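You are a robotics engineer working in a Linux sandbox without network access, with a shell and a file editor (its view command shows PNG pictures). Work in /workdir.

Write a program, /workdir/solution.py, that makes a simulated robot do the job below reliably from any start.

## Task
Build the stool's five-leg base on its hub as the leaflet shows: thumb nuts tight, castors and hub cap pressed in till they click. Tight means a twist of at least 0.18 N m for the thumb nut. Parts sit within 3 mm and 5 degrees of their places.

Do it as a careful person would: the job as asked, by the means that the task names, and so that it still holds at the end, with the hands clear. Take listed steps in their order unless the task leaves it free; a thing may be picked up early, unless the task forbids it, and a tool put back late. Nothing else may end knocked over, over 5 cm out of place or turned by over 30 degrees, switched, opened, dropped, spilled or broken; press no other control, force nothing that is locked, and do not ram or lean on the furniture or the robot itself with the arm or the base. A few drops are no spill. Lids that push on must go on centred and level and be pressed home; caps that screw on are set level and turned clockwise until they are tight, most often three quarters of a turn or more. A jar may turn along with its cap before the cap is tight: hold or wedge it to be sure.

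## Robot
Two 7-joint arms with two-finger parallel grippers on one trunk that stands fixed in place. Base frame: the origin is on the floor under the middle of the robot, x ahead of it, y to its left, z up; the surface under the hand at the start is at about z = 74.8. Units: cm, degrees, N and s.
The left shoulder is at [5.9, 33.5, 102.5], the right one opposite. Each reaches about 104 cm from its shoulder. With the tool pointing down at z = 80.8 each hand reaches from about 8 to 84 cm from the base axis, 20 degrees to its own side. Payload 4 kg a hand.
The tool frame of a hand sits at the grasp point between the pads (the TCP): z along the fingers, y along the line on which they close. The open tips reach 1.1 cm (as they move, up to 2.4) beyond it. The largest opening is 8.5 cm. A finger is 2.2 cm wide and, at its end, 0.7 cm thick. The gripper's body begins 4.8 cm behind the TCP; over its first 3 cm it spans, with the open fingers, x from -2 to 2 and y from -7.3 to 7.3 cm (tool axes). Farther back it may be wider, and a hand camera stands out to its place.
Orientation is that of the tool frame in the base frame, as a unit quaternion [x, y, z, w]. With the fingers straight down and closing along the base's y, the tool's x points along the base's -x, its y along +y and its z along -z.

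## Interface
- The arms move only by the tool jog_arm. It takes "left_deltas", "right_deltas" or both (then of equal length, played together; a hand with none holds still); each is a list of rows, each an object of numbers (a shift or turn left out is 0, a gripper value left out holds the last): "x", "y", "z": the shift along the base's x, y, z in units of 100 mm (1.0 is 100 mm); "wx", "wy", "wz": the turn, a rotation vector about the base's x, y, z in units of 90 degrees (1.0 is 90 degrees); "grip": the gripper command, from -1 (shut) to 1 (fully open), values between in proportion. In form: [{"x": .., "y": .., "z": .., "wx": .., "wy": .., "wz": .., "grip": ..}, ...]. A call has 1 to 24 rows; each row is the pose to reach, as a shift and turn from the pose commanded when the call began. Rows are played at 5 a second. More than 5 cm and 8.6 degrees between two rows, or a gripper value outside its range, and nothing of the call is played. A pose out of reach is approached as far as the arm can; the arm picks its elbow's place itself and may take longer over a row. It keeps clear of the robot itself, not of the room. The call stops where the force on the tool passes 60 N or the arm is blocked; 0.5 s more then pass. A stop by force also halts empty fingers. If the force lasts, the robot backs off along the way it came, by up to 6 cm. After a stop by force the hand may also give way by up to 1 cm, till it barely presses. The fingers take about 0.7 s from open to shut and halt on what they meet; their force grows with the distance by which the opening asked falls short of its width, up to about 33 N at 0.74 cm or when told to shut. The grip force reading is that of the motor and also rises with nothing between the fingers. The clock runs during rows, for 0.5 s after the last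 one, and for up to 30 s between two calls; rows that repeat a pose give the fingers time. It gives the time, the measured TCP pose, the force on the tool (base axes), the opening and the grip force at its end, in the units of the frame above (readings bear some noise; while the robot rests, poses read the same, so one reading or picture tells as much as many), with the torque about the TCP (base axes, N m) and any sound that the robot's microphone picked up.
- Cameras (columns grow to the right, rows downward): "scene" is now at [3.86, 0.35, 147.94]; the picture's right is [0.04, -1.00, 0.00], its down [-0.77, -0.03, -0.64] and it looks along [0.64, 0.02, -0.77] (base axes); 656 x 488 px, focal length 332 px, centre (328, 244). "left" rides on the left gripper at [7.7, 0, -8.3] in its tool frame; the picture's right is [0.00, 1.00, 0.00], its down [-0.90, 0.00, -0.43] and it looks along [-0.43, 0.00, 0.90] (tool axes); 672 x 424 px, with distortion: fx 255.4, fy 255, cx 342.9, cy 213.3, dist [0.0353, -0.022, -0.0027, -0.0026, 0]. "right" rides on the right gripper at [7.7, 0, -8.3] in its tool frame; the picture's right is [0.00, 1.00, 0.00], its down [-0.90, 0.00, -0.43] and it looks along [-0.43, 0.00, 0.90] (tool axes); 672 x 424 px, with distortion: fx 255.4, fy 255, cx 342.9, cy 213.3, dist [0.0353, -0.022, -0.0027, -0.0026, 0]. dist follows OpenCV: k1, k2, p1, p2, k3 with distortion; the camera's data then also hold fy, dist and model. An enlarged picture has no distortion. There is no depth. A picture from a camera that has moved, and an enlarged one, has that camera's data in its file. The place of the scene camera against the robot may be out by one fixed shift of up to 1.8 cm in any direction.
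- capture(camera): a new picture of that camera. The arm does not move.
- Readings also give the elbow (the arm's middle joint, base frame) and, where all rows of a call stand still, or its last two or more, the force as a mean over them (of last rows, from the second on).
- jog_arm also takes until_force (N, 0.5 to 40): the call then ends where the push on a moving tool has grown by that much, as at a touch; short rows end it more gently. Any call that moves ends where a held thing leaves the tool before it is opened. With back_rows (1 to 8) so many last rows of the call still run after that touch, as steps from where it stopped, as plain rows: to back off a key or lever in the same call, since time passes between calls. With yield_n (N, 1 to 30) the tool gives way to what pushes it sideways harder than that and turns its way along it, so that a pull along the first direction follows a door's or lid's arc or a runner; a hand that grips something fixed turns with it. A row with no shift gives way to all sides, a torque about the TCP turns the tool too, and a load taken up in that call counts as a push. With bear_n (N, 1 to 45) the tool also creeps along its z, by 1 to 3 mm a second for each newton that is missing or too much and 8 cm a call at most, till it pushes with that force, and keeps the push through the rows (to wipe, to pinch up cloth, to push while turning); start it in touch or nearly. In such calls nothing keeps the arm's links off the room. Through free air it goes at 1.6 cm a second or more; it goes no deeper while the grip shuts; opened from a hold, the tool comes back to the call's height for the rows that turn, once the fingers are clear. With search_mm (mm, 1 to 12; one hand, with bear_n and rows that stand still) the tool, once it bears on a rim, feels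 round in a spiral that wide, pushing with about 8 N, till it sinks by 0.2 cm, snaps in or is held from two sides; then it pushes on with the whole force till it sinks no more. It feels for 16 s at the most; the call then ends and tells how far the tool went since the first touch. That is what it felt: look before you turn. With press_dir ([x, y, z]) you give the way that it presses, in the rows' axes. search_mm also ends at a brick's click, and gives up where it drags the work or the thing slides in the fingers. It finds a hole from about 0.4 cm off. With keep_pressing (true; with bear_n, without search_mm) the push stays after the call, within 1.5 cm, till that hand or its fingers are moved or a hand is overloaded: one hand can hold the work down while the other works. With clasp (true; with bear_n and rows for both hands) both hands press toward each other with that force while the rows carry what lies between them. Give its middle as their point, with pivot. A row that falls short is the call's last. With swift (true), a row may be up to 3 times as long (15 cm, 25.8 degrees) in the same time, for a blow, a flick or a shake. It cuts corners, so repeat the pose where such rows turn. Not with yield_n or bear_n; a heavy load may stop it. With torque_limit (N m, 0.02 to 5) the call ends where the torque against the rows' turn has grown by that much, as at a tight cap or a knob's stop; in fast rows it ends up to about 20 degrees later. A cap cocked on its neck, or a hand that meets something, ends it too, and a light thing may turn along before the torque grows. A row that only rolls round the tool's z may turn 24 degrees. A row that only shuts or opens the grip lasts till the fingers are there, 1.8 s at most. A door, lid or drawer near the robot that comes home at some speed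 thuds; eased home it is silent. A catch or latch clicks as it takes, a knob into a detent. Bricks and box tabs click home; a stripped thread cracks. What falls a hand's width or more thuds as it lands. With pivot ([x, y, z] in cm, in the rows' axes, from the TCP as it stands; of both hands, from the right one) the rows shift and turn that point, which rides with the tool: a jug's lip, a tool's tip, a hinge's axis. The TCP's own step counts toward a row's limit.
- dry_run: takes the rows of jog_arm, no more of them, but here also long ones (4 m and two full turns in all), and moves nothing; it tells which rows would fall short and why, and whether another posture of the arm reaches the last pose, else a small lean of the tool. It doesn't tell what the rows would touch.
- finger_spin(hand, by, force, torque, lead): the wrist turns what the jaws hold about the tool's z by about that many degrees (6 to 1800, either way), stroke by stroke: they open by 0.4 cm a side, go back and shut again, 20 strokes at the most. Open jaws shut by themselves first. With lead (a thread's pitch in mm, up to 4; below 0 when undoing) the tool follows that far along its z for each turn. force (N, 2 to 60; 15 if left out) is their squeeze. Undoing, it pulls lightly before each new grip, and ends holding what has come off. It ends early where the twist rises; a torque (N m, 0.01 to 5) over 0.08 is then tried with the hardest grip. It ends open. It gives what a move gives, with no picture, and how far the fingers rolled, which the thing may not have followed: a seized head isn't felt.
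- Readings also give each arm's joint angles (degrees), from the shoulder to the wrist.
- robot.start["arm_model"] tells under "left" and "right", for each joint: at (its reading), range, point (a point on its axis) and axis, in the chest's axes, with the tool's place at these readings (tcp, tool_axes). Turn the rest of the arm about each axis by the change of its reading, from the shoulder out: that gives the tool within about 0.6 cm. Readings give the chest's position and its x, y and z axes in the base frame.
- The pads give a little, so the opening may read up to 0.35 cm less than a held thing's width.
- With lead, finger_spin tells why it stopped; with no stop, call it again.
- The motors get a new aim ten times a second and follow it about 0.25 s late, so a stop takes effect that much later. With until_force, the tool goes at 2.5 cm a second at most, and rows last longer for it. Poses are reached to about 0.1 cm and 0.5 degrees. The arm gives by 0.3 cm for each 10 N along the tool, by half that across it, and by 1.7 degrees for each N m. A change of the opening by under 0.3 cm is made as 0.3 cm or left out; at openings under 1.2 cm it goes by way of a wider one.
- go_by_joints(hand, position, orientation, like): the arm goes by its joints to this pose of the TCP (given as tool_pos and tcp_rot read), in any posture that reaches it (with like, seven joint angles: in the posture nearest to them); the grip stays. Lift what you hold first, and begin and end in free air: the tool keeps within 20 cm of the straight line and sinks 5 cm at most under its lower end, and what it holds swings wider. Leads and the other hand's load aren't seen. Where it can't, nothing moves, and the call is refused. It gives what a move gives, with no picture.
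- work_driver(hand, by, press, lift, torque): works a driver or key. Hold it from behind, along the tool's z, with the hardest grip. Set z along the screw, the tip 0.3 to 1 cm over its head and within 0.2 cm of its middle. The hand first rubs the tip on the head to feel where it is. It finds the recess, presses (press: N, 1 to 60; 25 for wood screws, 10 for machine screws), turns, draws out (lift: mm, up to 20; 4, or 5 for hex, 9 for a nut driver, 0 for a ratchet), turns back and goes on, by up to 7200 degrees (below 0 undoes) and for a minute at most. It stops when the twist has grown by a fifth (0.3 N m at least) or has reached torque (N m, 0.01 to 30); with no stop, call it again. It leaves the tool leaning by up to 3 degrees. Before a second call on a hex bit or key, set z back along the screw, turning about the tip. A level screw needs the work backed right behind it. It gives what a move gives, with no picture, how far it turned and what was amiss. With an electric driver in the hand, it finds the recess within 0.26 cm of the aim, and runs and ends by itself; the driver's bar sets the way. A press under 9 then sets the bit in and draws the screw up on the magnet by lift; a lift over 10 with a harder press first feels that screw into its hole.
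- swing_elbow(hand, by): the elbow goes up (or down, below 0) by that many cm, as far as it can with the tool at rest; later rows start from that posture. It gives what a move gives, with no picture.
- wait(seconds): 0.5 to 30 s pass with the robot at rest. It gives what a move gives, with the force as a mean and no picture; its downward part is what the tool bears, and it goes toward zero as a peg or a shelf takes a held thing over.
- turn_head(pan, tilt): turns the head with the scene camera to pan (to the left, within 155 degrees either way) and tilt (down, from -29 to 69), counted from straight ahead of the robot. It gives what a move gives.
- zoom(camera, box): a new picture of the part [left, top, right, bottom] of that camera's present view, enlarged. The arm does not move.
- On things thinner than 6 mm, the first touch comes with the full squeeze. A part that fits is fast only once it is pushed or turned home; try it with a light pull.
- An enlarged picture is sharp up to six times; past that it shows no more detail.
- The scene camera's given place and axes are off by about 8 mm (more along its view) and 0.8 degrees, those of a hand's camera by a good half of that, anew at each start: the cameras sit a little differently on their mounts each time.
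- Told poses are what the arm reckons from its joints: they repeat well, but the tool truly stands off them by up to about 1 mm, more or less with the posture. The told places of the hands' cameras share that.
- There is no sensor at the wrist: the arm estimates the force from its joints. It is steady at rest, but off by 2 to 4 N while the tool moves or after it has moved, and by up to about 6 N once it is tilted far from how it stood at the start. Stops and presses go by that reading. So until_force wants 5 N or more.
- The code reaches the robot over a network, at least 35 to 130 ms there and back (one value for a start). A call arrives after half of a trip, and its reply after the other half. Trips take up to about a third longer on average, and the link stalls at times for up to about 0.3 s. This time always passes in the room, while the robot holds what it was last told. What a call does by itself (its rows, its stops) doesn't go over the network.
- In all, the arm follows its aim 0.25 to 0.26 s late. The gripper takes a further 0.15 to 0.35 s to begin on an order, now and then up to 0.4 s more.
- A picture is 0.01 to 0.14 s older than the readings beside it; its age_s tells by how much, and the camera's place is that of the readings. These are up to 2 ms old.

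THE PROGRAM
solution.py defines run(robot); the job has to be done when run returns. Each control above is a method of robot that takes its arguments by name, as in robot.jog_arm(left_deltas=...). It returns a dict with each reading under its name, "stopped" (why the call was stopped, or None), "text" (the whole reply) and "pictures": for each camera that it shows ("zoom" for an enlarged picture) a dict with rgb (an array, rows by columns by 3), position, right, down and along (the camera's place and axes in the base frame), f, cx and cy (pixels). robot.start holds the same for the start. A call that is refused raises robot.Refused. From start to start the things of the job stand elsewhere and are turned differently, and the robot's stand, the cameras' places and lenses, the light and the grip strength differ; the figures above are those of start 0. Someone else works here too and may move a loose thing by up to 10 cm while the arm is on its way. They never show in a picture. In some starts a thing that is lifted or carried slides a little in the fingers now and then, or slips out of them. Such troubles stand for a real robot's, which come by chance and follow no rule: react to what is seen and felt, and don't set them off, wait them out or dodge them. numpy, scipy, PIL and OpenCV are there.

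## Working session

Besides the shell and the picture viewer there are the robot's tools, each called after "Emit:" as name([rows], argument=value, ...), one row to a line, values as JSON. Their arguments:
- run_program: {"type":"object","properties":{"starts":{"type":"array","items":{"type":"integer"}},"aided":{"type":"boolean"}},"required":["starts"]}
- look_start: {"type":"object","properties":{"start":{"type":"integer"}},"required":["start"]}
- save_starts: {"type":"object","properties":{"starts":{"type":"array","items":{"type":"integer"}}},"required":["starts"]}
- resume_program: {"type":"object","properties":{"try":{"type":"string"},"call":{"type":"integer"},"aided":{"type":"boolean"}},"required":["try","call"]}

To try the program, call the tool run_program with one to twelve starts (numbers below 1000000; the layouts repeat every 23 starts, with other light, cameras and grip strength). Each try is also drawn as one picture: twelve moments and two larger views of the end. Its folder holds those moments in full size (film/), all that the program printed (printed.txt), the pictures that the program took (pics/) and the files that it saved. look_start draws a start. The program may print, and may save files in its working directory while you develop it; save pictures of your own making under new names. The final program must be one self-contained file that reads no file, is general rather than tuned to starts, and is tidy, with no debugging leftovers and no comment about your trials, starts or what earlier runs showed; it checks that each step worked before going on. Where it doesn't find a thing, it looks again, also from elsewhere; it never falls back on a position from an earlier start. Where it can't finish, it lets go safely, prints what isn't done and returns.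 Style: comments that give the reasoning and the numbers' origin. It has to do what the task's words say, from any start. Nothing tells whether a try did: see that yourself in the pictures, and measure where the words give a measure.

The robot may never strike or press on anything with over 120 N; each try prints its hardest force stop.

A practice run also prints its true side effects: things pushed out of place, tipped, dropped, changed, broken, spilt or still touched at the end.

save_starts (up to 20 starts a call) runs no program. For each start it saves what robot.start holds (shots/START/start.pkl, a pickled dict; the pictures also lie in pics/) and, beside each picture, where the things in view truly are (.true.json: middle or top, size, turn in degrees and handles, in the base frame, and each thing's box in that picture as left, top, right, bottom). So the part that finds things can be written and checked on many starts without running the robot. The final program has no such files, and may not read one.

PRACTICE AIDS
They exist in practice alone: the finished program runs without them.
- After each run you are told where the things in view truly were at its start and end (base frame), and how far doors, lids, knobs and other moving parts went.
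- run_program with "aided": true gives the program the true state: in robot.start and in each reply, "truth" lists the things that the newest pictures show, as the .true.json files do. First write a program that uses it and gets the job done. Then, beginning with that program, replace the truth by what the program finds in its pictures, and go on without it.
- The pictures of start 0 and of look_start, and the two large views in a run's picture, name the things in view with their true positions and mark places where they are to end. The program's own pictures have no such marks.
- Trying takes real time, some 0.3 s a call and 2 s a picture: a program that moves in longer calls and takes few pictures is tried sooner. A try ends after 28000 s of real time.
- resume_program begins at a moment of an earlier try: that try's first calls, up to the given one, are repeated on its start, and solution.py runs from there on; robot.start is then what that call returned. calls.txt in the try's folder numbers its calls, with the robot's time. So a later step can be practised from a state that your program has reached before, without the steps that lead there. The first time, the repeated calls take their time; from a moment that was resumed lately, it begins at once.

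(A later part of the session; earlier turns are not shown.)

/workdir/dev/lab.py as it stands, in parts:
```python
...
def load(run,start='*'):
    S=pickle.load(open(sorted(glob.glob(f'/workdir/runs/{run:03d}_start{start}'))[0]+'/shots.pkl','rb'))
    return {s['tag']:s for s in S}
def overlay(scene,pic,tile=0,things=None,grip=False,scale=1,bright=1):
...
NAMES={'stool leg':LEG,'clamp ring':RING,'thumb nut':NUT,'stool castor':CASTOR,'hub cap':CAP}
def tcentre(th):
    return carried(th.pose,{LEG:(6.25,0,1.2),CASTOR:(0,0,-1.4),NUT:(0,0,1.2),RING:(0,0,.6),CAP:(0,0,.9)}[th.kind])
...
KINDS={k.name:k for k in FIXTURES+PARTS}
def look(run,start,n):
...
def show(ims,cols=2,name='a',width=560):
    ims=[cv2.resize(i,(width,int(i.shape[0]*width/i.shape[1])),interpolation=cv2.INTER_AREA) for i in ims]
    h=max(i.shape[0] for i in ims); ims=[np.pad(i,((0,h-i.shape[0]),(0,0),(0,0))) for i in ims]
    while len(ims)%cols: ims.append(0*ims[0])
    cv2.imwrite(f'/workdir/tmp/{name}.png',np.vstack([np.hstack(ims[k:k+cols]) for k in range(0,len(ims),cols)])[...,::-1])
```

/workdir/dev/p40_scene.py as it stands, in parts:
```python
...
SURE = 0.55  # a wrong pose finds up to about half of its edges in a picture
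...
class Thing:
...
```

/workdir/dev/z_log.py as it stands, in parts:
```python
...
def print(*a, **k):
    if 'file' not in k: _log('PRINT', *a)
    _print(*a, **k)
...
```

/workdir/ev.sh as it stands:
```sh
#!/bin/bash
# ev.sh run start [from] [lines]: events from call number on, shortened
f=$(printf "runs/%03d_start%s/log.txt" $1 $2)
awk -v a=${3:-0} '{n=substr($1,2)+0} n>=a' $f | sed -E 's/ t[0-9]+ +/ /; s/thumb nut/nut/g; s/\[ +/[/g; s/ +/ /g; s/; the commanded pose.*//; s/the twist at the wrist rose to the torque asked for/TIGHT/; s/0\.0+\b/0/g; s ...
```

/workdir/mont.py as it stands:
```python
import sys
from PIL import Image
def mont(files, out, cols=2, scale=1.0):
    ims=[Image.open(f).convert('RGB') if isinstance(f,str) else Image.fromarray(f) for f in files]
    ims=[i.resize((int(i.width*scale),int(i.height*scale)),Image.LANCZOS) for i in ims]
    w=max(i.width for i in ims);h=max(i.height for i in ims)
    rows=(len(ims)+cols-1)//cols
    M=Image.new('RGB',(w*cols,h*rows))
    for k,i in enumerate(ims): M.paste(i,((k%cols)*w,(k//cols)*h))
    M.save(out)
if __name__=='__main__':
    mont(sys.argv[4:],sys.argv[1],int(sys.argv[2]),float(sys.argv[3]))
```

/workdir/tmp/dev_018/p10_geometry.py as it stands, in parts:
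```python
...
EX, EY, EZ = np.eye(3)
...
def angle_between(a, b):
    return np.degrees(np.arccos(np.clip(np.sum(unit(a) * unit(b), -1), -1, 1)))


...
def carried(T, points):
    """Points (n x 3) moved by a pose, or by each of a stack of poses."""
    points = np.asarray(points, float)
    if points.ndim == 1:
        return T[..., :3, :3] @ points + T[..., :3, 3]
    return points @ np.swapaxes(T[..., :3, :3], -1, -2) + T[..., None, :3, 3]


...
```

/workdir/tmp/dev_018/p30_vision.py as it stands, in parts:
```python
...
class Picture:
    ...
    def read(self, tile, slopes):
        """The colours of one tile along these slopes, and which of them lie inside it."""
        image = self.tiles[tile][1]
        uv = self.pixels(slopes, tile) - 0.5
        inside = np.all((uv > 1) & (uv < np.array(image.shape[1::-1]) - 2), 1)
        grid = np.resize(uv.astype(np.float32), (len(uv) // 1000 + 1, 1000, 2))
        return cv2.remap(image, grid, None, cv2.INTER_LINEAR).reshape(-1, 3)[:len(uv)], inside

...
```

```bash
cd /workdir; ./ev.sh 21 35 185 22 220; echo; ./ev.sh 21 37 795 22 220; awk '$1>=808 && $1<=820' runs/021_start37/calls.log | cut -c1-330
```

```text
#187 between True e0.83 [-0.03 0.05 0.13] 1.1 true[0.07 0.05 0.1 ]/90
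#193 in hand [0.08 0.01 -0.13 0.13 -0.46 0.01] goal [0.13 0.03 -0.01] true[0.13 0.09 -0.03]/0
#197 lower False [0.12 0.03 3.56 0.05 0.38 0.5 ] F [0.4, -1.2, 2.4]
#200 in hand [0.02 0.01 -0.03 0.11 0.19 0.29] goal [0.14 -0.04 -0.02] true[0.14 0.04 0.01]/1
#204 lower False [0.4 0.09 3.51 0.09 -0.33 0.64] F [1.7, 2.4, 4.2]
#207 in hand [-0.04 0 0.01 -0.17 0.2 0.49] goal [0.13 -0.03 -0.01] true[0.08 0.04 -0.05]/1
#211 lower False [-0.03 0.25 3.53 0.17 -0.11 0.4 ] F [-0.4, 0.5, 2.5]
#212 PRINT the castor doesn't go in; it goes back to be taken anew
#216 in hand [0.08 0.03 -0.11 0.29 -0.47 1.18] goal [0 0 0.] true[0.16 0.1 -0.03]/91
#219 lower True [0.04 0.15 0 0.2 0.22 0.13] F [1.2, -1.2, 0.4]
#223 study castor[41.8 -10.5 77.3]/90 e0.55
#236 cross 3 castor[41.7 -10.5 77.4]/90 e0.72 [0 1. 0.] true[0.17 0.05 0.02]/90
#236 inspect right castor[41.7 -10.5 77.4]/90 e0.72 -> kit[57. -30 80.] c6.5 w4.4+2.0 lean 30/61
#237 short row 5, 6, 7, 8, 9, 10, 11, 12 (row 5: joint 6, 7 at its end (1 is at the shoulder); short by 0.3 cm and 51.0 degrees; another posture of the arm reaches the last pose)
#238 short row 5, 6 (row 5: joint 6, 7 at its end (1 is at the shoulder); short by 0.3 cm and 51.0 degrees; another posture of the arm reaches the last pose)
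#238 inspect left castor[58.5 -5.7 77.3]/90 e0.69 -> kit[59. -28. 80.] c6.6 w4.6+2.0 lean 30/60
#241 short row 12 (row 12: joint 4 at its end (1 is at the shoulder); short by 4.2 cm and 260 degrees; another posture of the arm reaches the last pose)
#242 inspect left castor[58.5 -5.7 77.3]/90 e0.69 -> kit[59. -28. 80.] c7.5 w4.6+2.0 lean 30/60
#248 TRANSFER left castor[58.5 -5.7 77.3]/90 e0.73 -> kit[59. -28. 80.] c5.9 w4.6+1.3 lean 30/60
#254 between True e0.63 [0.05 0.09 0.09] 0.3 true[0.19 0.08 0.1 ]/90
#260 in hand [0.1 -0.12 -0.07 -0.4 -0.34 -1.39] goal [0.01 -0.04 0 ] true[0.08 -0.06 -0.07]/0
#264 stopped stopped in row 1 (left hand): it sank and bears again, or is held from two sides

#796 between True e0.77 [-0.03 0.02 0.08] 1.8 true[-0.16 -0.02 -0.04]/90
#802 in hand [-0.12 -0.08 -0.1 -0.31 -0.32 -2.02] goal [0 -0.07 -0.01] true[-0.03 0.25 -0.15]/1
#807 lower True [-0.21 0.11 0.02 0.56 -1.11 0.06] F [-4.6, -0.9, 2.5]
#811 inspect left castor[44.6 -16.7 78.7]/3 e0.82 -> leg[70 10 83.] c1.8 w4.4+2.0 lean 3/0
#815 PRINT the left arm fell short of a pose
#815 inspect right castor[44.6 -16.7 78.7]/3 e0.82 -> leg[70 10 83.] c3.6 w4.4+2.0 lean 27/30
#825 TRANSFER right castor[44.6 -16.6 78.8]/3 e0.81 -> leg[70 10 83.] c1.3 w4.4+2.0 lean 27/30
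#831 between True e0.82 [0 -0.08 -0.03] 0.8 true[-0.04 0.09 -0.14]/3
#836 in hand [-0.09 0.01 0.04 -0.11 0.06 0.05] goal [0.06 -0.11 0 ] true[-0.18 0.02 -0.11]/0
#840 stopped stopped in row 1 (right hand): it sank and bears again, or is held from two sides
#841 lower True [-0.07 0.07 0.19 -0.53 0.41 0.02] F [0.4, -1.6, 1.5]
#842 heard snap
#847 sits True e0.76 [-0.08 0 0.04] 1.3 true[-0.23 0.09 -0.14]/0
#847 review
#853 sits True e0.71 [0.01 0.02 0 ] 0.7 true[0.03 0.04 -0.08]/0
#853 sits True e0.75 [-0.03 0 -0.06] 2.5 true[-0.02 0.01 -0.08]/0
#853 sits True e0.61 [-0.05 -0.01 0.01] 1.3 true[-0.13 0.01 -0.08]/0
#853 sits True e0.69 [0.01 -0.06 0.02] 0.4 true[-0.04 -0.08 -0.08]/0
#853 sits True e0.85 [-0.03 -0.03 -0.15] 0.7 true[-0.09 0.08 -0.08]/0
#853 sits True e0.82 [-0.12 0 -0.1 ] 1.3 true[-0.07 0.02 -0.08]/0
#853 sits True e0.83 [-0.08 0.03 -0.04] 0.4 true[-0.05 0.1 -0.08]/0
#853 sits True e0.88 [-0.03 0.05 -0.06] 0.3 true[-0.06 -0.01 -0.08]/0
808 t2280 jog_arm left 1  grip 5.7 p[44.24, -16.58, 79.99] F[1.1, 3.6, 0.6] T[-0.49, 0.03, -0.21] w5.7 q[91, 76, 35, 58, 25, 70, 64]  
809 t2283 jog_arm left 10  p[40.36, -18.54, 82.87] F[1.4, 4.0, -0.1] T[-0.32, 0.21, -0.03] w5.7 q[93, 74, 34, 55, 25, 76, 65]  {'left hand out of reach, approached as far as the arm can': 'row 8 (row 8: the arm would meet the other arm; short by 0.5 cm and 0.0 degrees)'}
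810 t2283 capture   {'camera': 'left'}  {'taken': ''}
811 t2283 zoom   {'camera': 'left'}  {'2.10 times; it has an f, cx and cy of its own': ''}
812 t2283 dry_run left 12   {'every row is in reach': ''}
813 t2284 jog_arm left 1  grip 6.4 p[40.27, -18.51, 82.82] F[1.3, 3.0, 0.1] T[-0.39, 0.13, 0.2] w6.4 q[93, 74, 34, 54, 25, 77, 65]  
814 t2285 jog_arm left 16  p[40.26, -18.5, 83.19] F[2.5, 4.5, 1.1] T[-0.48, 0.4, -0.31] w6.4 q[93, 74, 34, 54, 25, 77, 65]  {'left hand out of reach, approached as far as the arm can': 'row 1 (row 1: the arm would meet the other arm; short by 2.5 cm and 0.0 degrees)'}
815 t2289 jog_arm left 15  p[42.42, -17.58, 85.42] F[2.1, 3.4, 1.9] T[-0.92, 0.45, 0.24] w6.4 q[65, 82, 14, 2, 11, 118, 54]  
816 t2294 jog_arm left 17  p[41.92, 16.32, 91.23] F[1.9, 2.3, 2.1] T[-0.59, 0.34, 0.2] w6.4 q[31, 26, -10, 104, 25, 60, 12]  
817 t2298 jog_arm left 17  p[48.03, 50.42, 94.82] F[2.1, 3.0, -0.3] T[-0.53, 0.12, 0.34] w6.4 q[-17, 22, 0, 100, 10, 54, 50]  
818 t2302 jog_arm left 17  p[26.55, 74.77, 99.0] F[0.8, 2.5, -0.4] T[-0.64, 0.05, 0.22] w6.4 q[-56, 24, 12, 86, -5, 70, 74]  
819 t2303 swing_elbow left  {'by': 15} p[26.59, 74.72, 99.01] F[0.8, 2.6, -0.4] T[-0.64, 0.04, 0.22] w6.4 q[-56, 24, 12, 87, -5, 70, 74]  {'left hand out of reach, approached as far as the arm can': 'row 1'}
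820 t2303 dry_run right 12   {'every row is in reach': ''}
```

```bash
cd /workdir; ./ev.sh 21 35 170 4 220;  awk '$1>=188 && $1<=205' runs/021_start35/calls.log | cut -c1-420
```

```text
#173 refresh 2s new castor[50.3 -50.5 76.1]/81 e0.35; gone castor[55.1 -27.5 77.2]
#173 inspect right castor[41.7 -10.4 77.3]/90 e0.67 -> kit[57. -30 80.] c6.3 w4.3+2.0 lean 30/64
#180 TRANSFER right castor[41.8 -10.5 77.3]/90 e0.83 -> kit[57. -30 80.] c4.8 w4.3+2.0 lean 30/64
#187 between True e0.83 [-0.03 0.05 0.13] 1.1 true[0.07 0.05 0.1 ]/90
188 t349 jog_arm right 1  grip 0.0 p[40.26, -8.83, 80.17] F[1.2, -0.9, 0.4] T[0.21, 0.04, 0.04] w4.28 q[72, 39, 22, 117, 34, 30, -120]  
189 t351 jog_arm right 6 {'until_force': 11} p[40.27, -8.82, 81.68] F[2.3, -1.2, -2.2] T[0.24, 0.03, 0.02] w4.28 q[72, 37, 21, 117, 34, 32, -119]  
190 t355 jog_arm right 15  p[53.8, -19.73, 86.15] F[0.0, 1.8, -1.5] T[-0.1, -0.23, 0.11] w4.28 q[-17, 34, -28, 111, -10, 23, -41]  
191 t358 jog_arm right 15  p[57.34, -33.44, 84.33] F[-1.7, -0.6, 8.3] T[0.01, -0.21, 0.19] w4.28 q[-50, 72, -43, 74, -19, 71, -24]  
192 t358 capture   {'camera': 'right'}  {'taken': ''}
193 t358 zoom   {'camera': 'right'}  {'1.71 times; it has an f, cx and cy of its own': ''}
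194 t359 jog_arm right 1  p[57.44, -33.36, 84.35] F[-6.2, -3.8, 27.9] T[0.2, 0.16, 0.27] w4.28 q[-49, 72, -42, 74, -19, 72, -24]  
195 t361 jog_arm right 23 {'until_force': 6} p[57.47, -33.31, 84.39] F[-1.5, 0.3, 1.9] T[-0.02, -0.33, 0.03] w4.28 q[-49, 72, -42, 74, -19, 71, -24] stopped in row 4 (right hand): the force on the tool changed by as much as was asked; the commanded pose now lies on the row's line, as far along as the tool got 
196 t378 jog_arm right 1 {'bear_n': 8, 'press_dir': [0, 0, -1], 'search_mm': 3} p[57.45, -33.34, 84.36] F[-0.1, -0.3, 4.6] T[0.26, -0.19, 0.27] w4.28 q[-49, 71, -41, 76, -20, 70, -23]  {'the right tool went since the first touch': [0.1, -0.08, -0.02]}
197 t378 jog_arm right 1  p[57.38, -33.29, 84.34] F[0.4, -1.2, 2.4] T[0.33, -0.24, 0.41] w4.28 q[-48, 71, -41, 74, -20, 71, -23]  
198 t379 jog_arm right 2 {'until_force': 11} p[57.42, -33.32, 84.34] F[0.4, -1.1, 9.0] T[0.45, -0.12, 0.36] w4.28 q[-48, 71, -41, 74, -20, 72, -23]  
199 t379 capture   {'camera': 'right'}  {'taken': ''}
200 t379 zoom   {'camera': 'right'}  {'1.71 times; it has an f, cx and cy of its own': ''}
201 t381 jog_arm right 1  p[57.45, -33.34, 84.28] F[-4.0, -4.9, 29.7] T[0.37, 0.18, 0.32] w4.28 q[-48, 72, -41, 74, -20, 72, -23]  
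202 t382 jog_arm right 23 {'until_force': 6} p[57.48, -33.37, 84.29] F[0.0, -0.9, 0.3] T[0.16, -0.17, 0.33] w4.28 q[-48, 72, -40, 74, -20, 72, -23] stopped in row 3 (right hand): the force on the tool changed by as much as was asked; the commanded pose now lies on the row's line, as far along as the tool got 
203 t399 jog_arm right 1 {'bear_n': 8, 'press_dir': [0, 0, -1], 'search_mm': 3} p[57.25, -33.3, 84.33] F[3.1, 3.0, 6.5] T[0.09, -0.34, 0.26] w4.28 q[-48, 70, -40, 75, -22, 71, -22]  {'the right tool went since the first touch': [-0.18, 0.0, 0.0]}
204 t400 jog_arm right 1  p[57.15, -33.44, 84.3] F[1.7, 2.4, 4.2] T[-0.17, -0.24, 0.18] w4.28 q[-48, 71, -39, 74, -21, 72, -22]  
205 t401 jog_arm right 2 {'until_force': 11} p[57.14, -33.43, 84.3] F[0.0, 0.3, 10.6] T[-0.24, -0.24, 0.12] w4.28 q[-48, 71, -39, 74, -21, 72, -22]  
```

```bash
cd /workdir; cat dev/lab.py; ./ev.sh 21 35 0 30 220; ls runs/021_start35/look01[5-9]* 
```

```text
import sys,glob,pickle,time,json
sys.path.insert(0,'/workdir')
from mont import mont
for f in sorted(glob.glob('/workdir/dev/p[0-9][0-9]_*.py')): exec(compile(open(f).read(),f,'exec'))
np.set_printoptions(precision=2,suppress=True,linewidth=170)
def load(run,start='*'):
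    S=pickle.load(open(sorted(glob.glob(f'/workdir/runs/{run:03d}_start{start}'))[0]+'/shots.pkl','rb'))
    return {s['tag']:s for s in S}
def overlay(scene,pic,tile=0,things=None,grip=False,scale=1,bright=1):
    im=np.clip(pic.tiles[tile][1]*pic.balance*bright,0,255).astype(np.uint8)
    im=cv2.resize(im,None,fx=scale,fy=scale,interpolation=cv2.INTER_CUBIC)
    B=[(t.kind.shape,t.pose) for t in (scene.things if things is None else things)]+([pic.gripper] if grip and pic.gripper else [])
    for sh,T in B:
        if sh is (pic.gripper or [0])[0]: P=sh.edge_points[sh.cast(carried(inverse(T),pic.eye),sh.edge_points-carried(inverse(T),pic.eye))[0]>.99]
        else: P=sh.outline(carried(inverse(T),pic.eye),2000)[0]
        for u in (pic.pixels(pic.slopes(carried(T,P)),tile)*scale-.5): cv2.circle(im,(int(u[0]*16),int(u[1]*16)),8,(255,0,255),-1,cv2.LINE_AA,4)
    return im
def top(scene,pic,c=(60,0),half=(36,70),size=.1,things=None):
    x,y=np.meshgrid(np.arange(half[0],-half[0],-size)+c[0],np.arange(half[1],-half[1],-size)+c[1],indexing='ij')
    z=scene.table_height+1.5
    im=np.clip(pic.colours(np.stack([x,y,0*x+z],-1))[0],0,255).astype(np.uint8)
    def px(P):
        P=pic.eye+(P-pic.eye)*((z-pic.eye[2])/(P[:,2:]-pic.eye[2])); return np.c_[(half[1]+c[1]-P[:,1])/size,(half[0]+c[0]-P[:,0])/size]
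    for t in (scene.things if things is None else things):
        sh=t.kind.shape
        for u in px(carried(t.pose,sh.outline(carried(inverse(t.pose),pic.eye),2000)[0])): cv2.circle(im,(int(u[0]*16),int(u[1]*16)),6,(255,0,255),-1,cv2.LINE_AA,4)
    cv2.polylines(im,[px(np.c_[scene.table,[scene.table_height]*4]).astype(np.int32)],True,(255,255,0))
    return im
def head(s):
    S=load(10 if s in(3,8,9) else 11,s); pic=Picture(Camera('scene'),S['full'])
    for t in S:
        if t[0]=='t' and t!='truth': pic.add(S[t])
    tr=S['truth']['truth']
    while isinstance(tr,dict): tr=tr.get('things') or tr.get('scene')
    return S,pic,tr

def tpose(t):
    return np.array(t['centre'])
NAMES={'stool leg':LEG,'clamp ring':RING,'thumb nut':NUT,'stool castor':CASTOR,'hub cap':CAP}
def tcentre(th):
    return carried(th.pose,{LEG:(6.25,0,1.2),CASTOR:(0,0,-1.4),NUT:(0,0,1.2),RING:(0,0,.6),CAP:(0,0,.9)}[th.kind])
def survey0(s):
    S,pic,tr=head(s); sc=Scene(0)
    pic.set_balance(sc); sc.find_table(pic); pic.set_balance(sc)
    sc.search(pic,FIXTURES,(60,0),75); pic.set_balance(sc)
    sc.refresh(pic,np.array([60.,0,75]),65)
    return S,pic,tr,sc
def compare(sc,tr,tol=.6,ttol=8,align=True):
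    pairs=[]; out=[]
    for t in tr:
        k=NAMES.get(t['name']); L=sc.all(k)
        if not L: out.append('MISSING '+t['name']); continue
        th=min(L,key=lambda th:np.linalg.norm(tcentre(th)-t['centre'])); pairs.append((t,th,tcentre(th)-t['centre']))
    D=np.array([p[2] for p in pairs]); A=np.array([[1,*p[0]['centre'][:2]] for p in pairs])
    if align:
        w=(np.linalg.norm(D-np.median(D,0),axis=1)<1.5)*1.
        for _ in range(4):
            R=D-A@np.linalg.lstsq(A*w[:,None],D*w[:,None],rcond=None)[0]; w=1/(1+(np.linalg.norm(R,axis=1)/.3)**2)
        D=R
    for (t,th,_),d in zip(pairs,D):
        tilt=angle_between(th.pose[:3,2],EZ); dy=wrapped(heading(th.pose[:3,0])-t['yaw']) if th.kind is LEG else 0
        if np.linalg.norm(d)>tol or abs(tilt-t['tilt'])>ttol or abs(dy)>4: out.append('%s@%s d%s tilt %.0f/%d dy %.0f c%.1f e%.2f'%(th.kind.name,t['centre'],d.round(1),tilt,t['tilt'],dy,th.colour,th.edges))
    return out

KINDS={k.name:k for k in FIXTURES+PARTS}
def look(run,start,n):
    fs=sorted(glob.glob(f'/workdir/runs/{run:03d}_start{start}/look*.pkl')); f=min(fs,key=lambda f:abs(int(f[-8:-4])-n))
    d=pickle.load(open(f,'rb')); sc=Scene(d.get('bearing',-36 if int(start)%23==17 else 0)); sc.table,sc.table_height=d['table'],d['h']
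    for name,T,fixed,e in d['things']:
        t=Thing(KINDS[name],T); t.fixed=fixed; t.edges=t.trust=e; sc.things.append(t)
    sc.ground=Heights(sc,[t for t in sc.things if t.fixed])
    tiles=[dict(s,rgb=cv2.imdecode(s['rgb'],1)) for s in d['tiles']]
    cam=Camera(d['cam']); cam.mount=d['mount']
    pic=Picture(cam,tiles[0],d['offset'],(gripper_shape(round(d['opening'],1)),d['tool']) if d['tool'] is not None else None)
    for s in tiles[1:]: pic.add(s)
    pic.set_balance(sc)
    if d['tool'] is None: pic.set_balance(sc)
    return sc,pic,d
def desc(t): return 'None' if t is None else '%s%s/%.0f s%.1f c%.2f e%.2f'%(t.kind.name,t.centre.round(1),angle_between(t.pose[:3,2],EZ),t.score,t.colour,t.edges)
def near(sc,kind,p): return min(sc.all(kind),key=lambda t:np.linalg.norm(t.centre[:len(p)]-p))
def show(ims,cols=2,name='a',width=560):
    ims=[cv2.resize(i,(width,int(i.shape[0]*width/i.shape[1])),interpolation=cv2.INTER_AREA) for i in ims]
    h=max(i.shape[0] for i in ims); ims=[np.pad(i,((0,h-i.shape[0]),(0,0),(0,0))) for i in ims]
    while len(ims)%cols: ims.append(0*ims[0])
    cv2.imwrite(f'/workdir/tmp/{name}.png',np.vstack([np.hstack(ims[k:k+cols]) for k in range(0,len(ims),cols)])[...,::-1])
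#13 refresh 8s 
#13 table 20 ['kit[51.2 -39.1 76.1]/0 e0.29', 'hub[51.3 -5.6 78.3]/0 e0.17', 'leaflet[85. -1.7 87.7]/0 e0.29']
#35 calibrated right [0.15 0.15 0.72 -0.63 -0.53 0 ] [0 0 0.] [49.97 -5.51 77.54 0 0 0.28]
#60 calibrated left [-0.63 -0.03 0.65 -0.23 -0.15 -0.25] [0 -0.12 -0.08] [49.97 -5.51 77.54 0 0 0.28]
#60 refresh 9s 
#60 table 20 ['hub[51.5 -5.5 77.7]/0 e0.17', 'kit[51.5 -38.4 75.6]/0 e0.44', 'leaflet[84.7 -1.3 87.2]/0 e0.48']
#65 inspect right nut[48.8 -26.1 75.1]/0 e0.44 -> free[60 -37. 75.] c0.5 w2.6+2.0 lean 0/0
#70 refresh 1s new castor[57.2 -31.3 77.8]/7 e0.63; gone castor[56. -29.9 80.3]
#70 TRANSFER right nut[48.8 -26. 75.1]/0 e0.76 -> free[52. -37. 75.] c-1.1 w2.6+2.0 lean 0/0
#75 between True e0.79 [0 -0.01 0.06] 0.7 true[0.01 0 0.06]/0
#80 in hand [-0.02 0.05 -0.07 0.02 -0.41 0 ] goal [0 0 0.] true[0.03 0 0.02]/0
#83 lower True [0 0.03 0.05 -0.11 -0.06 0 ] F [0.1, 0, 1.6]
#87 inspect right nut[60.1 -22.7 75.3]/89 e0.94 -> free[62. -37. 75.] c5.3 w2.6+1.3 lean 30/60
#92 TRANSFER right nut[60.2 -22.8 75.3]/90 e0.74 -> free[62. -37. 75.] c3.7 w2.6+2.0 lean 30/60
#99 between True e0.75 [-0.04 0.05 -0.04] 0.2 true[0.03 0.09 0.04]/90
#105 in hand [-0.04 -0.03 -0.02 -0.03 0.08 -0.5 ] goal [0 0 0.] true[0.08 0.05 -0.04]/1
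#108 lower True [-0.03 -0.01 0.12 -0.15 0.35 0.21] F [-1.0, 0.3, 0]
#112 refresh 1s new castor[55.1 -27.5 77.2]/62 e0.44; gone castor[57.2 -31.3 77.8]
#112 inspect right castor[68.9 -11.4 76.2]/69 e0.45 -> kit[65. -29. 80.] c2.5 w4.8+2.0 lean 24/45
#114 short row 11, 12 (row 11: joint 7 at its end (1 is at the shoulder); short by 0.4 cm and 40 degrees; another posture of the arm reaches the last pose)
#115 inspect right castor[68.9 -11.4 76.2]/69 e0.45 -> kit[42. -30 80.] c2.7 w4.8+2.0 lean 24/45
#116 short row 12 (row 12: joint 2, 7 at its end (1 is at the shoulder); short by 0.6 cm and 27.0 degrees; another posture of the arm reaches the last pose)
#117 inspect right castor[68.9 -11.4 76.2]/69 e0.45 -> kit[42. -31. 80.] c2.7 w4.8+2.0 lean 24/45
#123 TRANSFER right castor[68.7 -11.4 76.2]/68 e0.80 -> kit[42. -31. 80.] c1.2 w4.8+2.0 lean 23/45
#130 between True e0.90 [-0.01 -0.01 0.24] 0.3 true[0.06 0.18 0.2 ]/68
#136 in hand [0.13 0.02 -0.17 -0.02 -0.61 0.78] goal [-0.02 -0.01 0 ] true[0.19 0.12 0 ]/1
#139 lower True [-0.13 0.04 -0.01 -0.46 0.39 -0.29] F [2.9, 1.3, 0.7]
#143 refresh 1s new clamp ring[41.3 -52. 76.8]/174 e0.01; gone clamp ring[41.3 -39.8 76.1]
#143 inspect right castor[49.7 -17.8 77.3]/90 e0.78 -> kit[65. -29. 80.] c5.6 w4.4+2.0 lean 30/61
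#149 TRANSFER right castor[49.7 -17.8 77.3]/90 e0.87 -> kit[65. -29. 80.] c4.1 w4.4+2.0 lean 30/61
runs/021_start35/look0158.pkl
runs/021_start35/look0164.pkl
runs/021_start35/look0173.pkl
runs/021_start35/look0180.pkl
runs/021_start35/look0187.pkl
runs/021_start35/look0193.pkl
```

```bash
cd /workdir; cat > tmp/v1.py <<'E'
exec(open('/workdir/dev/lab.py').read())
ims=[]
for n in (60,65,70,112,143,173,193):
    sc,pic,d=look(21,35,n); print(n,d['cam'],len(pic.tiles)); ims.append(overlay(sc,pic,0,bright=1.2))
    if n==193: ims.append(overlay(sc,pic,1,bright=1.2))
    print([ (t['name'],np.round(t['centre'],1).tolist(),t['tilt']) for t in d['truth'] or [] if 'castor' in t['name'] or 'ring' in t['name']])
show(ims,2,width=660)
E
python tmp/v1.py
```

```text
60 left 2
[('clamp ring', [41.3, -39.7, 76.2], 0), ('stool castor', [49.8, -17.8, 77.4], 90), ('stool castor', [41.8, -10.5, 77.4], 90), ('stool castor', [58.6, -5.6, 77.4], 90), ('stool castor', [56.6, -31.7, 78.1], 7), ('stool castor', [68.7, -11.3, 76.4], 68)]
65 right 2
[('clamp ring', [41.3, -39.7, 76.2], 0), ('stool castor', [49.8, -17.8, 77.4], 90), ('stool castor', [41.8, -10.5, 77.4], 90), ('stool castor', [58.6, -5.6, 77.4], 90), ('stool castor', [56.6, -31.7, 78.1], 7), ('stool castor', [68.7, -11.3, 76.4], 68)]
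70 right 2
[('clamp ring', [41.3, -39.7, 76.2], 0), ('stool castor', [49.8, -17.8, 77.4], 90), ('stool castor', [41.8, -10.5, 77.4], 90), ('stool castor', [58.6, -5.6, 77.4], 90), ('stool castor', [56.6, -31.7, 78.1], 7), ('stool castor', [68.7, -11.3, 76.4], 68)]
112 right 2
[('clamp ring', [41.3, -39.7, 76.2], 0), ('stool castor', [49.8, -17.8, 77.4], 90), ('stool castor', [41.8, -10.5, 77.4], 90), ('stool castor', [58.6, -5.6, 77.4], 90), ('stool castor', [56.6, -31.7, 78.1], 7), ('stool castor', [68.7, -11.3, 76.4], 68)]
143 right 2
[('clamp ring', [41.3, -39.7, 76.2], 0), ('stool castor', [49.8, -17.8, 77.4], 90), ('stool castor', [41.8, -10.5, 77.4], 90), ('stool castor', [58.6, -5.6, 77.4], 90), ('stool castor', [56.6, -31.7, 78.1], 7), ('stool castor', [42.4, -30.5, 78.6], 3)]
173 right 2
[('clamp ring', [41.3, -39.7, 76.2], 0), ('stool castor', [68.1, -29.5, 78.6], 3), ('stool castor', [41.8, -10.5, 77.4], 90), ('stool castor', [58.6, -5.6, 77.4], 90), ('stool castor', [56.6, -31.7, 78.1], 7), ('stool castor', [42.4, -30.5, 78.6], 3)]
193 right 2
[('clamp ring', [41.3, -39.7, 76.2], 0), ('stool castor', [68.1, -29.5, 78.6], 3), ('stool castor', [57.3, -30.5, 82.2], 0), ('stool castor', [58.6, -5.6, 77.4], 90), ('stool castor', [56.3, -32.2, 78.0], 10), ('stool castor', [42.4, -30.5, 78.6], 3)]
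```

View /workdir/tmp/a.png

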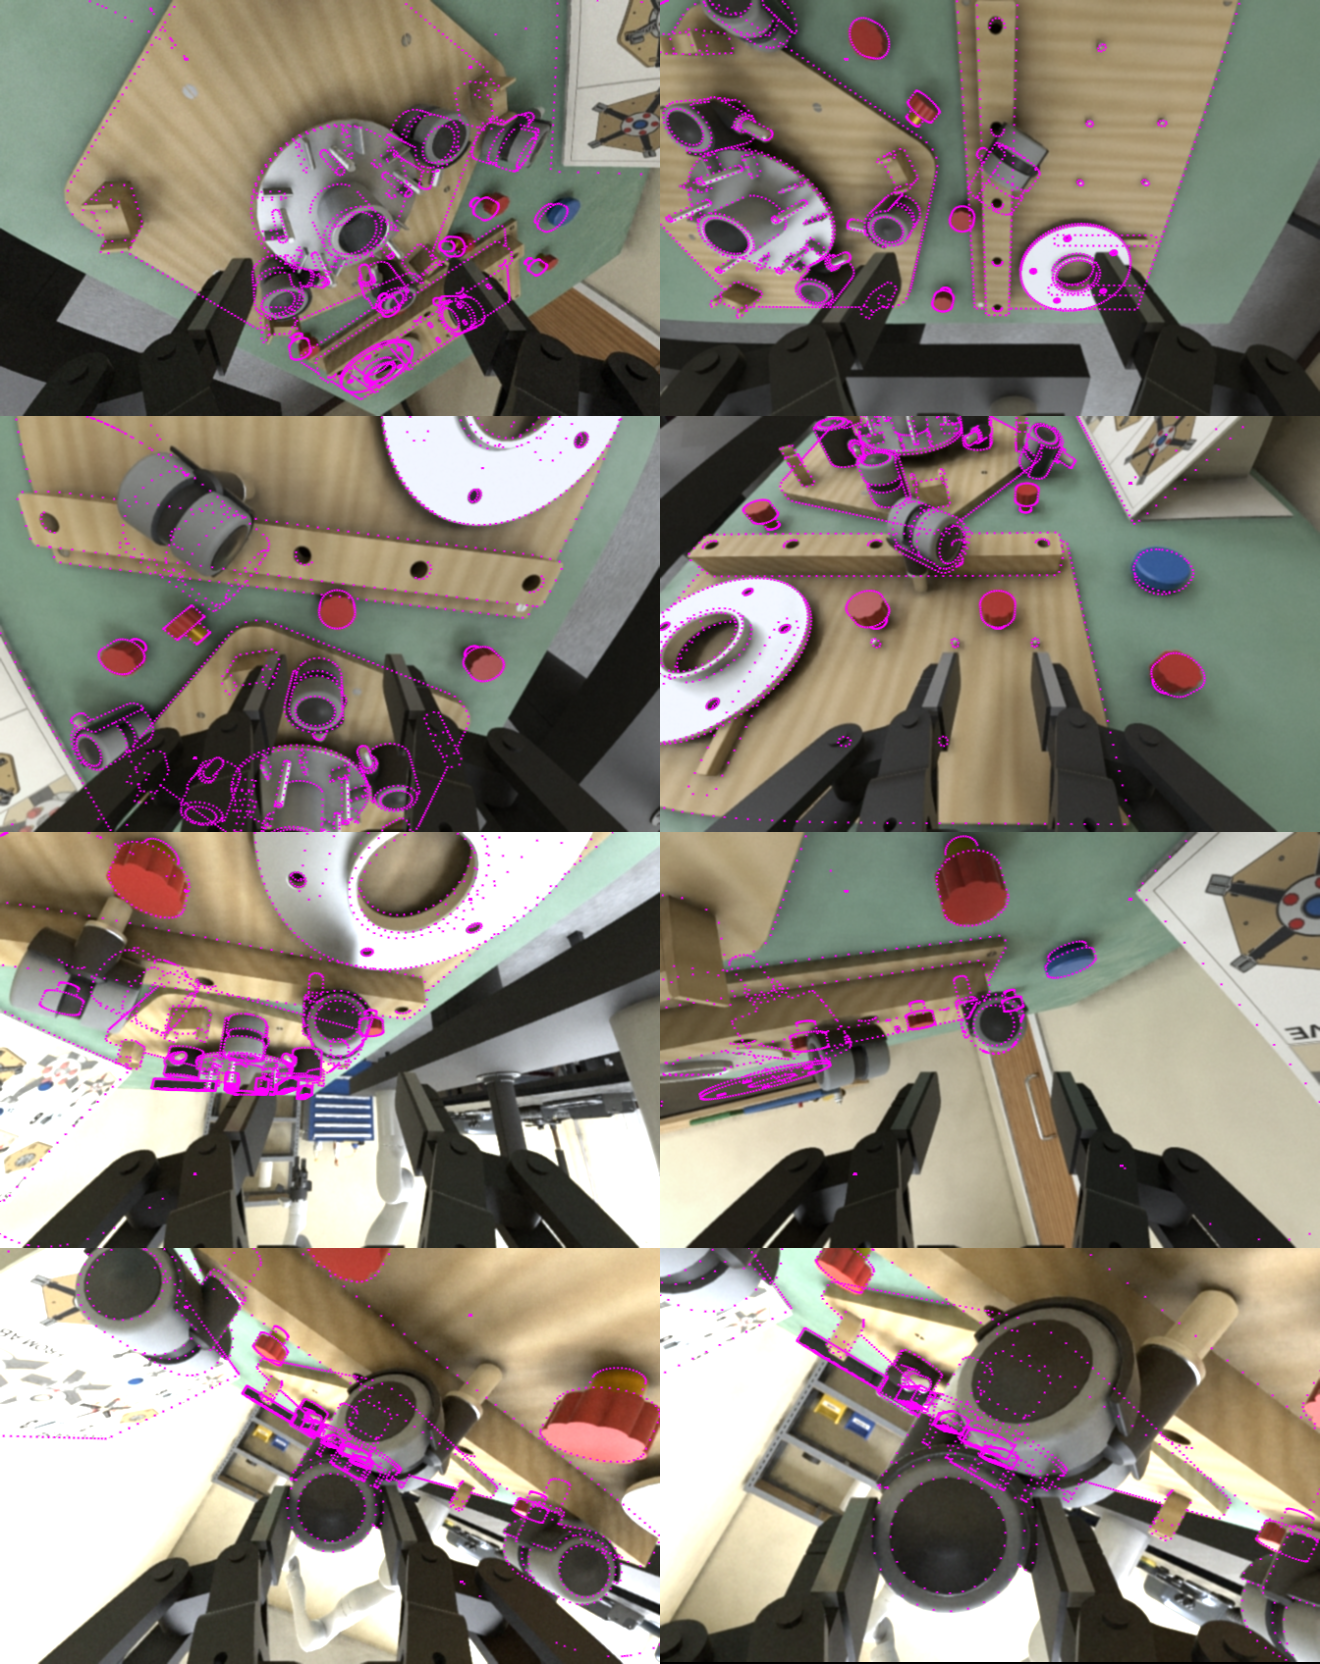

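```bash
cd /workdir; cp -r dev tmp/dev_021; for f in dev/p*.py; do echo $f $(awk 'length>120' $f | wc -l) $(awk 'length>110' $f | wc -l); done; python -c "import black" ; python -c "import pycodestyle"; python -c "import pyflakes; print(pyflakes.__version__)"; cat tmp/ed.py; cat tmp/t6.py; cat tmp/t10.py
cat > tmp/v2.py <<'E'
# how often does a refresh make a thing's position worse / better, by the steepness of the line of sight?
exec(open('/workdir/dev/lab.py').read())
import os
rows=[]
for dirn in sorted(glob.glob('/workdir/runs/02[01]_start*')+glob.glob('/workdir/runs/019_start*')):
    fs=sorted(glob.glob(dirn+'/look*.pkl')); prev=None
    for f in fs:
        d=pickle.load(open(f,'rb'))
        if prev is not None and prev['tool'] is not None and d['truth'] and prev['truth']:
            eye=np.array(prev['tiles'][0]['position'])
            def err(name,T,tr):
                k=KINDS[name]; c=tcentre(Thing(k,T)); L=[t for t in tr if NAMES.get(t['name']) is k]
                return min([np.linalg.norm(c-t['centre']) for t in L]+[99])
            for name,T,fixed,e in prev['things']:
                if fixed or name=='hub cap': continue
                if min(np.linalg.norm(T[:3,3]-U[:3,3]) if n==name else 99 for n,U,_,_ in d['things'])>1.5:
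                    if err(name,T,prev['truth'])<1.2 and err(name,T,d['truth'])<1.2:
                        c=carried(T,KINDS[name].shape.middle); rows.append((90-angle_between(eye-c,EZ),name,os.path.basename(dirn),f[-8:-4],round(e,2)))
        prev=d
for r in sorted(rows): print('%.0f'%r[0],*r[1:])
E
python tmp/v2.py
```

```text
dev/p00_head.py 0 0
dev/p10_geometry.py 1 4
dev/p20_shapes.py 5 8
dev/p30_vision.py 1 7
dev/p40_scene.py 7 31
dev/p50_robot.py 9 22
dev/p60_planner.py 15 31
dev/p70_job.py 10 21
import re,sys
def sub(f,a,b,count=1):
    p='/workdir/dev/'+f; s=open(p).read()
    assert s.count(a)>=1,('not found',f,a[:80])
    assert count==0 or s.count(a)==count,('ambiguous',s.count(a),a[:80])
    open(p,'w').write(s.replace(a,b))
def fn(f,name,new):
    """replace a def (method or function) by name"""
    p='/workdir/dev/'+f; s=open(p).read()
    ms=list(re.finditer(r'^( *)def %s\(.*\n(?:(?:\1 +.*)?\n)*?(?=\n*(?:^ {0,%s}\S|\Z))'%(name,4 if new.startswith('    ') or not new else 0),s,re.M))
    assert len(ms)==1,(name,len(ms))
    m=ms[0]; open(p,'w').write(s[:m.start()]+(new.rstrip('\n')+'\n' if new else '')+s[m.end()+(0 if new else 1):])
import os; os.environ['OPENBLAS_NUM_THREADS']='1'
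exec(open('/workdir/dev/lab.py').read())
cv2.setNumThreads(1)
def one(s):
    t0=time.time(); S,pic,tr,sc=survey0(s)
    fx=' '.join('%s %s %.0f c%.1f e%.2f'%(t.kind.name,t.pose[:2,3].round(0),heading(t.pose[:3,0]),t.colour,t.edges) for t in sc.things if t.fixed)
    pickle.dump(([(t.kind.name,t.pose,t.edges) for t in sc.things],sc.table,pic.balance),open(f'tmp/sv{s}.pkl','wb'))
    mont([top(sc,pic,c=(65,0),half=(40,65))],f'tmp/top{s}.png',1,1)
    return f'{s} t{time.time()-t0:.0f} n{len(sc.loose())} '+fx+''.join('\n     '+o for o in compare(sc,tr))
from multiprocessing import Pool
for r in Pool(2).imap(one,[int(a) for a in sys.argv[1:]] or range(12)): print(r)
# play the planner through on random layouts:  t10.py first last [drops]
import os; os.environ['OPENBLAS_NUM_THREADS']='1'
exec(open('/workdir/dev/lab.py').read())
cv2.setNumThreads(1)
KN=KINDS
class L: readings={}
def put(arm,T):
    L.readings[arm.name+'_tool_pos']=T[:3,3].tolist(); L.readings[arm.name+'_tcp_rot']=Rotation.from_matrix(T[:3,:3]).as_quat()
SV=[pickle.load(open(f'/workdir/tmp/sv{s}.pkl','rb')) for s in range(12)]
POOL=collections.defaultdict(list)
for things,table,bal in SV:
    H=[T for n,T,e in things if n=='hub'][0]
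    for n,T,e in things: POOL[n].append((carried(T,KN[n].shape.middle)[:2]-H[:2,3],heading(T[:3,0])))
def place(sc,kind,xy,att,H):
    """rest the part level there, or None"""
    T=pose((*xy,0))@pose(-carried(att,kind.shape.middle)*(1,1,0))@att
    P=carried(T,kind.shape.edge_points); r=H.rise(P,0); up=r.max()
    low=P[:,2]<P[:,2].min()+.12
    if up+P[:,2].min()>sc.table_height+1.7 or (r[low]>up-.15).mean()<(.15 if kind is RING else .8) or H.rise(P,.2).max()>up+.05 or H.loose.rise(P+(0,0,up),.6).max()>0.2: return None
    return shift(z=up)@T
def layout(seed):
    rng=np.random.default_rng(seed); sc=Scene(0); sc.table_height=74.
    hub=np.array([rng.uniform(45,63),rng.uniform(-8,15)])
    if ROT: hub=np.array([rng.uniform(64,70),rng.uniform(-5,5)])
    sc.table=np.array([(-22,-60),(50,-60),(50,60),(-22,60.)])+hub
    sc.things=[Thing(STAND,pose((*hub,77.6))),Thing(KIT,pose((*(hub+(.2,-24.5)),74))),Thing(LEAFLET,pose((*(hub+(rng.uniform(24,26),rng.uniform(-5,3))),74)))]
    for kind in (RING,LEG,CASTOR,CAP,NUT):
        for i in range(kind.count):
            H=Heights(sc,sc.things)
            for k in range(999):
                xy,yaw=POOL[kind.name][rng.integers(len(POOL[kind.name]))]
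                xy=hub+xy+rng.normal(0,1 if kind is RING else 2,2)
                att=turn(EZ,yaw+rng.normal(0,8) if kind is LEG else rng.uniform(0,360))@(turn(EX,rng.choice([90,-90])) if kind is CASTOR else np.eye(4))
                T=place(sc,kind,xy,att,H)
                if T is not None and sc.within_table(xy)>4 and (lambda xy:min(np.hypot(xy[0]-5.9,abs(xy[1])-33.5),np.hypot(*xy)))(turn(EZ,ROT)[:2,:2]@xy)<(86 if ROT else 80): break
            else: raise Exception(kind.name)
            sc.things.append(Thing(kind,T))
    if ROT:
        R=turn(EZ,ROT); sc.bearing=.8*ROT; sc.table=sc.table@R[:2,:2].T
        for t in sc.things: t.pose=R@t.pose
    return sc,rng
def drop(sc,t,rng,at):
    H=Heights(sc,[x for x in sc.things if x is not t]); kind=t.kind
    for k in range(300):
        rest={LEG:[EZ,-EZ,EY,-EY],RING:[EZ],NUT:[EZ,-EZ,(.88,0,.47)],CASTOR:[EY,-EY,(-0.735,0,0.678)],CAP:[EZ,-EZ]}[kind]
        att=turn(EZ,rng.uniform(0,360))@swing(np.array(rest[rng.integers(len(rest))],float),EZ)
        T=place(sc,kind,at[:2]+rng.normal(0,3+k/50,2),att,H)
        if T is not None: t.pose=T; return
def one(s):
    sc,rng=layout(s)
    arms=[Arm(L,'left',sc.bearing),Arm(L,'right',sc.bearing)]
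    for a in arms: put(a,a.parking)
    P=Planner(sc,arms); out=[]; T0=time.time()
    for i in range(70):
        kind=next((k for k in PARTS if P.seats(k)),None)
        if kind is None: break
        t0=time.time(); m=P.next_move(kind)
        if m is None or i==69:
            out.append('STUCK '+kind.name+' hub %s'%sc.all(STAND)[0].centre.round()); pickle.dump(([(t.kind.name,t.pose,t.fixed) for t in sc.things],sc.table),open(f'/workdir/tmp/stuck{s}.pkl','wb')); break
        G=m.spot.pose@m.hold
        out.append('%-9s %s %s/%.0f->%s %s c%.1f sp%.1f w%.1f lean %.0f/%.0f t%.1f'%(m.thing.kind.name,m.arm.name[0],m.thing.centre[:2].round(),angle_between(m.thing.pose[:3,2],EZ),m.spot.pose[:2,3].round(),m.spot.base.kind.name if m.spot.base else '-',m.cost,m.spare,m.width,lean_of(m.pick),lean_of(G),time.time()-t0))
        if rng.random()<DROP:
            drop(sc,m.thing,rng,m.thing.centre if rng.random()<.7 else m.spot.pose[:3,3]); out[-1]+=' DROP'
        else:
            m.thing.pose=m.spot.pose; m.thing.fixed=is_seat(m.spot)
            if m.thing.fixed: P.visited.clear()
            else: P.visited.append(m.thing.centre)
            if not m.spot.base and m.thing.kind.tilt(m.thing.pose)>3:
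                k=m.thing.kind; T=k.levelled(m.thing.pose); m.thing.pose=shift(z=carried(m.thing.pose,k.shape.corners)[:,2].min()-carried(T,k.shape.corners)[:,2].min())@T
        for a in arms: put(a,a.parking)
        put(m.arm,G@shift(z=-8))
    return s,out,time.time()-T0
def stuck(s):
    things,table=pickle.load(open(f'/workdir/tmp/stuck{s}.pkl','rb')); sc=Scene(.8*ROT); sc.table_height=74.; sc.table=table
    for n,T,f in things: sc.things.append(Thing(KN[n],T)); sc.things[-1].fixed=f
    arms=[Arm(L,'left',sc.bearing),Arm(L,'right',sc.bearing)]
    for a in arms: put(a,a.parking)
    return sc,Planner(sc,arms)
def hmap(sc):
    H=Heights(sc,sc.things); c=H.cell(sc.all(STAND)[0].centre).astype(int)
    im=H.top[max(0,c[1]-290):c[1]+240,max(0,c[0]-120):c[0]+180].T[::-1,::-1]
    return cv2.applyColorMap(np.clip((im-73)*22,0,255).astype(np.uint8),cv2.COLORMAP_TURBO)[...,::-1]
ROT=float(os.environ.get('ROT',0))
DROP=float(os.environ.get('DROP',0))
if __name__=='__main__' and len(sys.argv)>2:
    from multiprocessing import Pool
    seeds=range(int(sys.argv[2]),int(sys.argv[3])) if len(sys.argv)==4 and int(sys.argv[3])>int(sys.argv[2]) else [int(a) for a in sys.argv[2:]]
    for s,out,t in Pool(2).imap(one,seeds):
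        print(s,len(out),'moves %.0fs'%t,flush=True)
        for o in out:
            if sys.argv[1]=='v' or 'STUCK' in o or float(o.split(' c')[-1].split()[0])>float(sys.argv[1]): print('   ',o)
7 castor 021_start42 0864 0.55
8 castor 021_start41 0784 0.55
8 castor 021_start41 0162 0.55
24 clamp ring 021_start41 0162 0.3
36 leg 021_start42 0065 0.47
39 castor 021_start35 0123 0.44
48 clamp ring 021_start35 0149 0.57Traceback (most recent call last):
  File "<string>", line 1, in <module>
    import black
ModuleNotFoundError: No module named 'black'
Traceback (most recent call last):
  File "<string>", line 1, in <module>
    import pycodestyle
ModuleNotFoundError: No module named 'pycodestyle'
Traceback (most recent call last):
  File "<string>", line 1, in <module>
    import pyflakes; print(pyflakes.__version__)
    ^^^^^^^^^^^^^^^
ModuleNotFoundError: No module named 'pyflakes'
```

```bash
cd /workdir; cat > tmp/v3.py <<'E'
# phantoms: things that newly appear >1.5 cm from any true thing of their kind
exec(open('/workdir/dev/lab.py').read())
import os
rows=[]; good=[]
for dirn in sorted(glob.glob('/workdir/runs/02[01]_start*')+glob.glob('/workdir/runs/019_start*')):
    fs=sorted(glob.glob(dirn+'/look*.pkl')); prev=None
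    for f in fs:
        d=pickle.load(open(f,'rb'))
        if prev is not None and prev['tool'] is not None and d['truth'] and prev['truth'] and int(prev['f'][-8:-4])>62:
            eye=np.array(prev['tiles'][0]['position'])
            def err(name,T,tr):
                k=KINDS[name]; c=tcentre(Thing(k,T)); L=[t for t in tr if NAMES.get(t['name']) is k]
                return min([np.linalg.norm(c-t['centre']) for t in L]+[99])
            for name,T,fixed,e in d['things']:
                if fixed or name=='hub cap' or e==0 or e==SURE: continue
                if min(np.linalg.norm(T[:3,3]-U[:3,3]) if n==name else 99 for n,U,_,_ in prev['things'])>1:
                    c=carried(T,KINDS[name].shape.middle); r=(90-angle_between(eye-c,EZ),name,os.path.basename(dirn),prev['f'][-8:-4],round(e,2),'d%.0f'%np.linalg.norm(eye-c),'err %.1f'%min(err(name,T,prev['truth']),err(name,T,d['truth'])))
                    (rows if min(err(name,T,prev['truth']),err(name,T,d['truth']))>1.3 else good).append(r)
        prev=d; prev['f']=f
for r in sorted(rows): print('BAD %.0f'%r[0],*r[1:])
print('good',sorted(int(r[0]) for r in good))
E
python tmp/v3.py
```

```text
BAD 8 castor 021_start35 0173 0.35 d43 err 19.9
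BAD 29 clamp ring 021_start41 0153 0.02 d9 err 15.2
BAD 34 castor 021_start35 0112 0.44 d27 err 4.6
BAD 54 clamp ring 021_start35 0143 0.01 d12 err 12.3
BAD 60 leg 021_start35 0465 0.67 d21 err 2.0
good [55, 57, 64, 64, 68, 69, 71, 80, 81]
```

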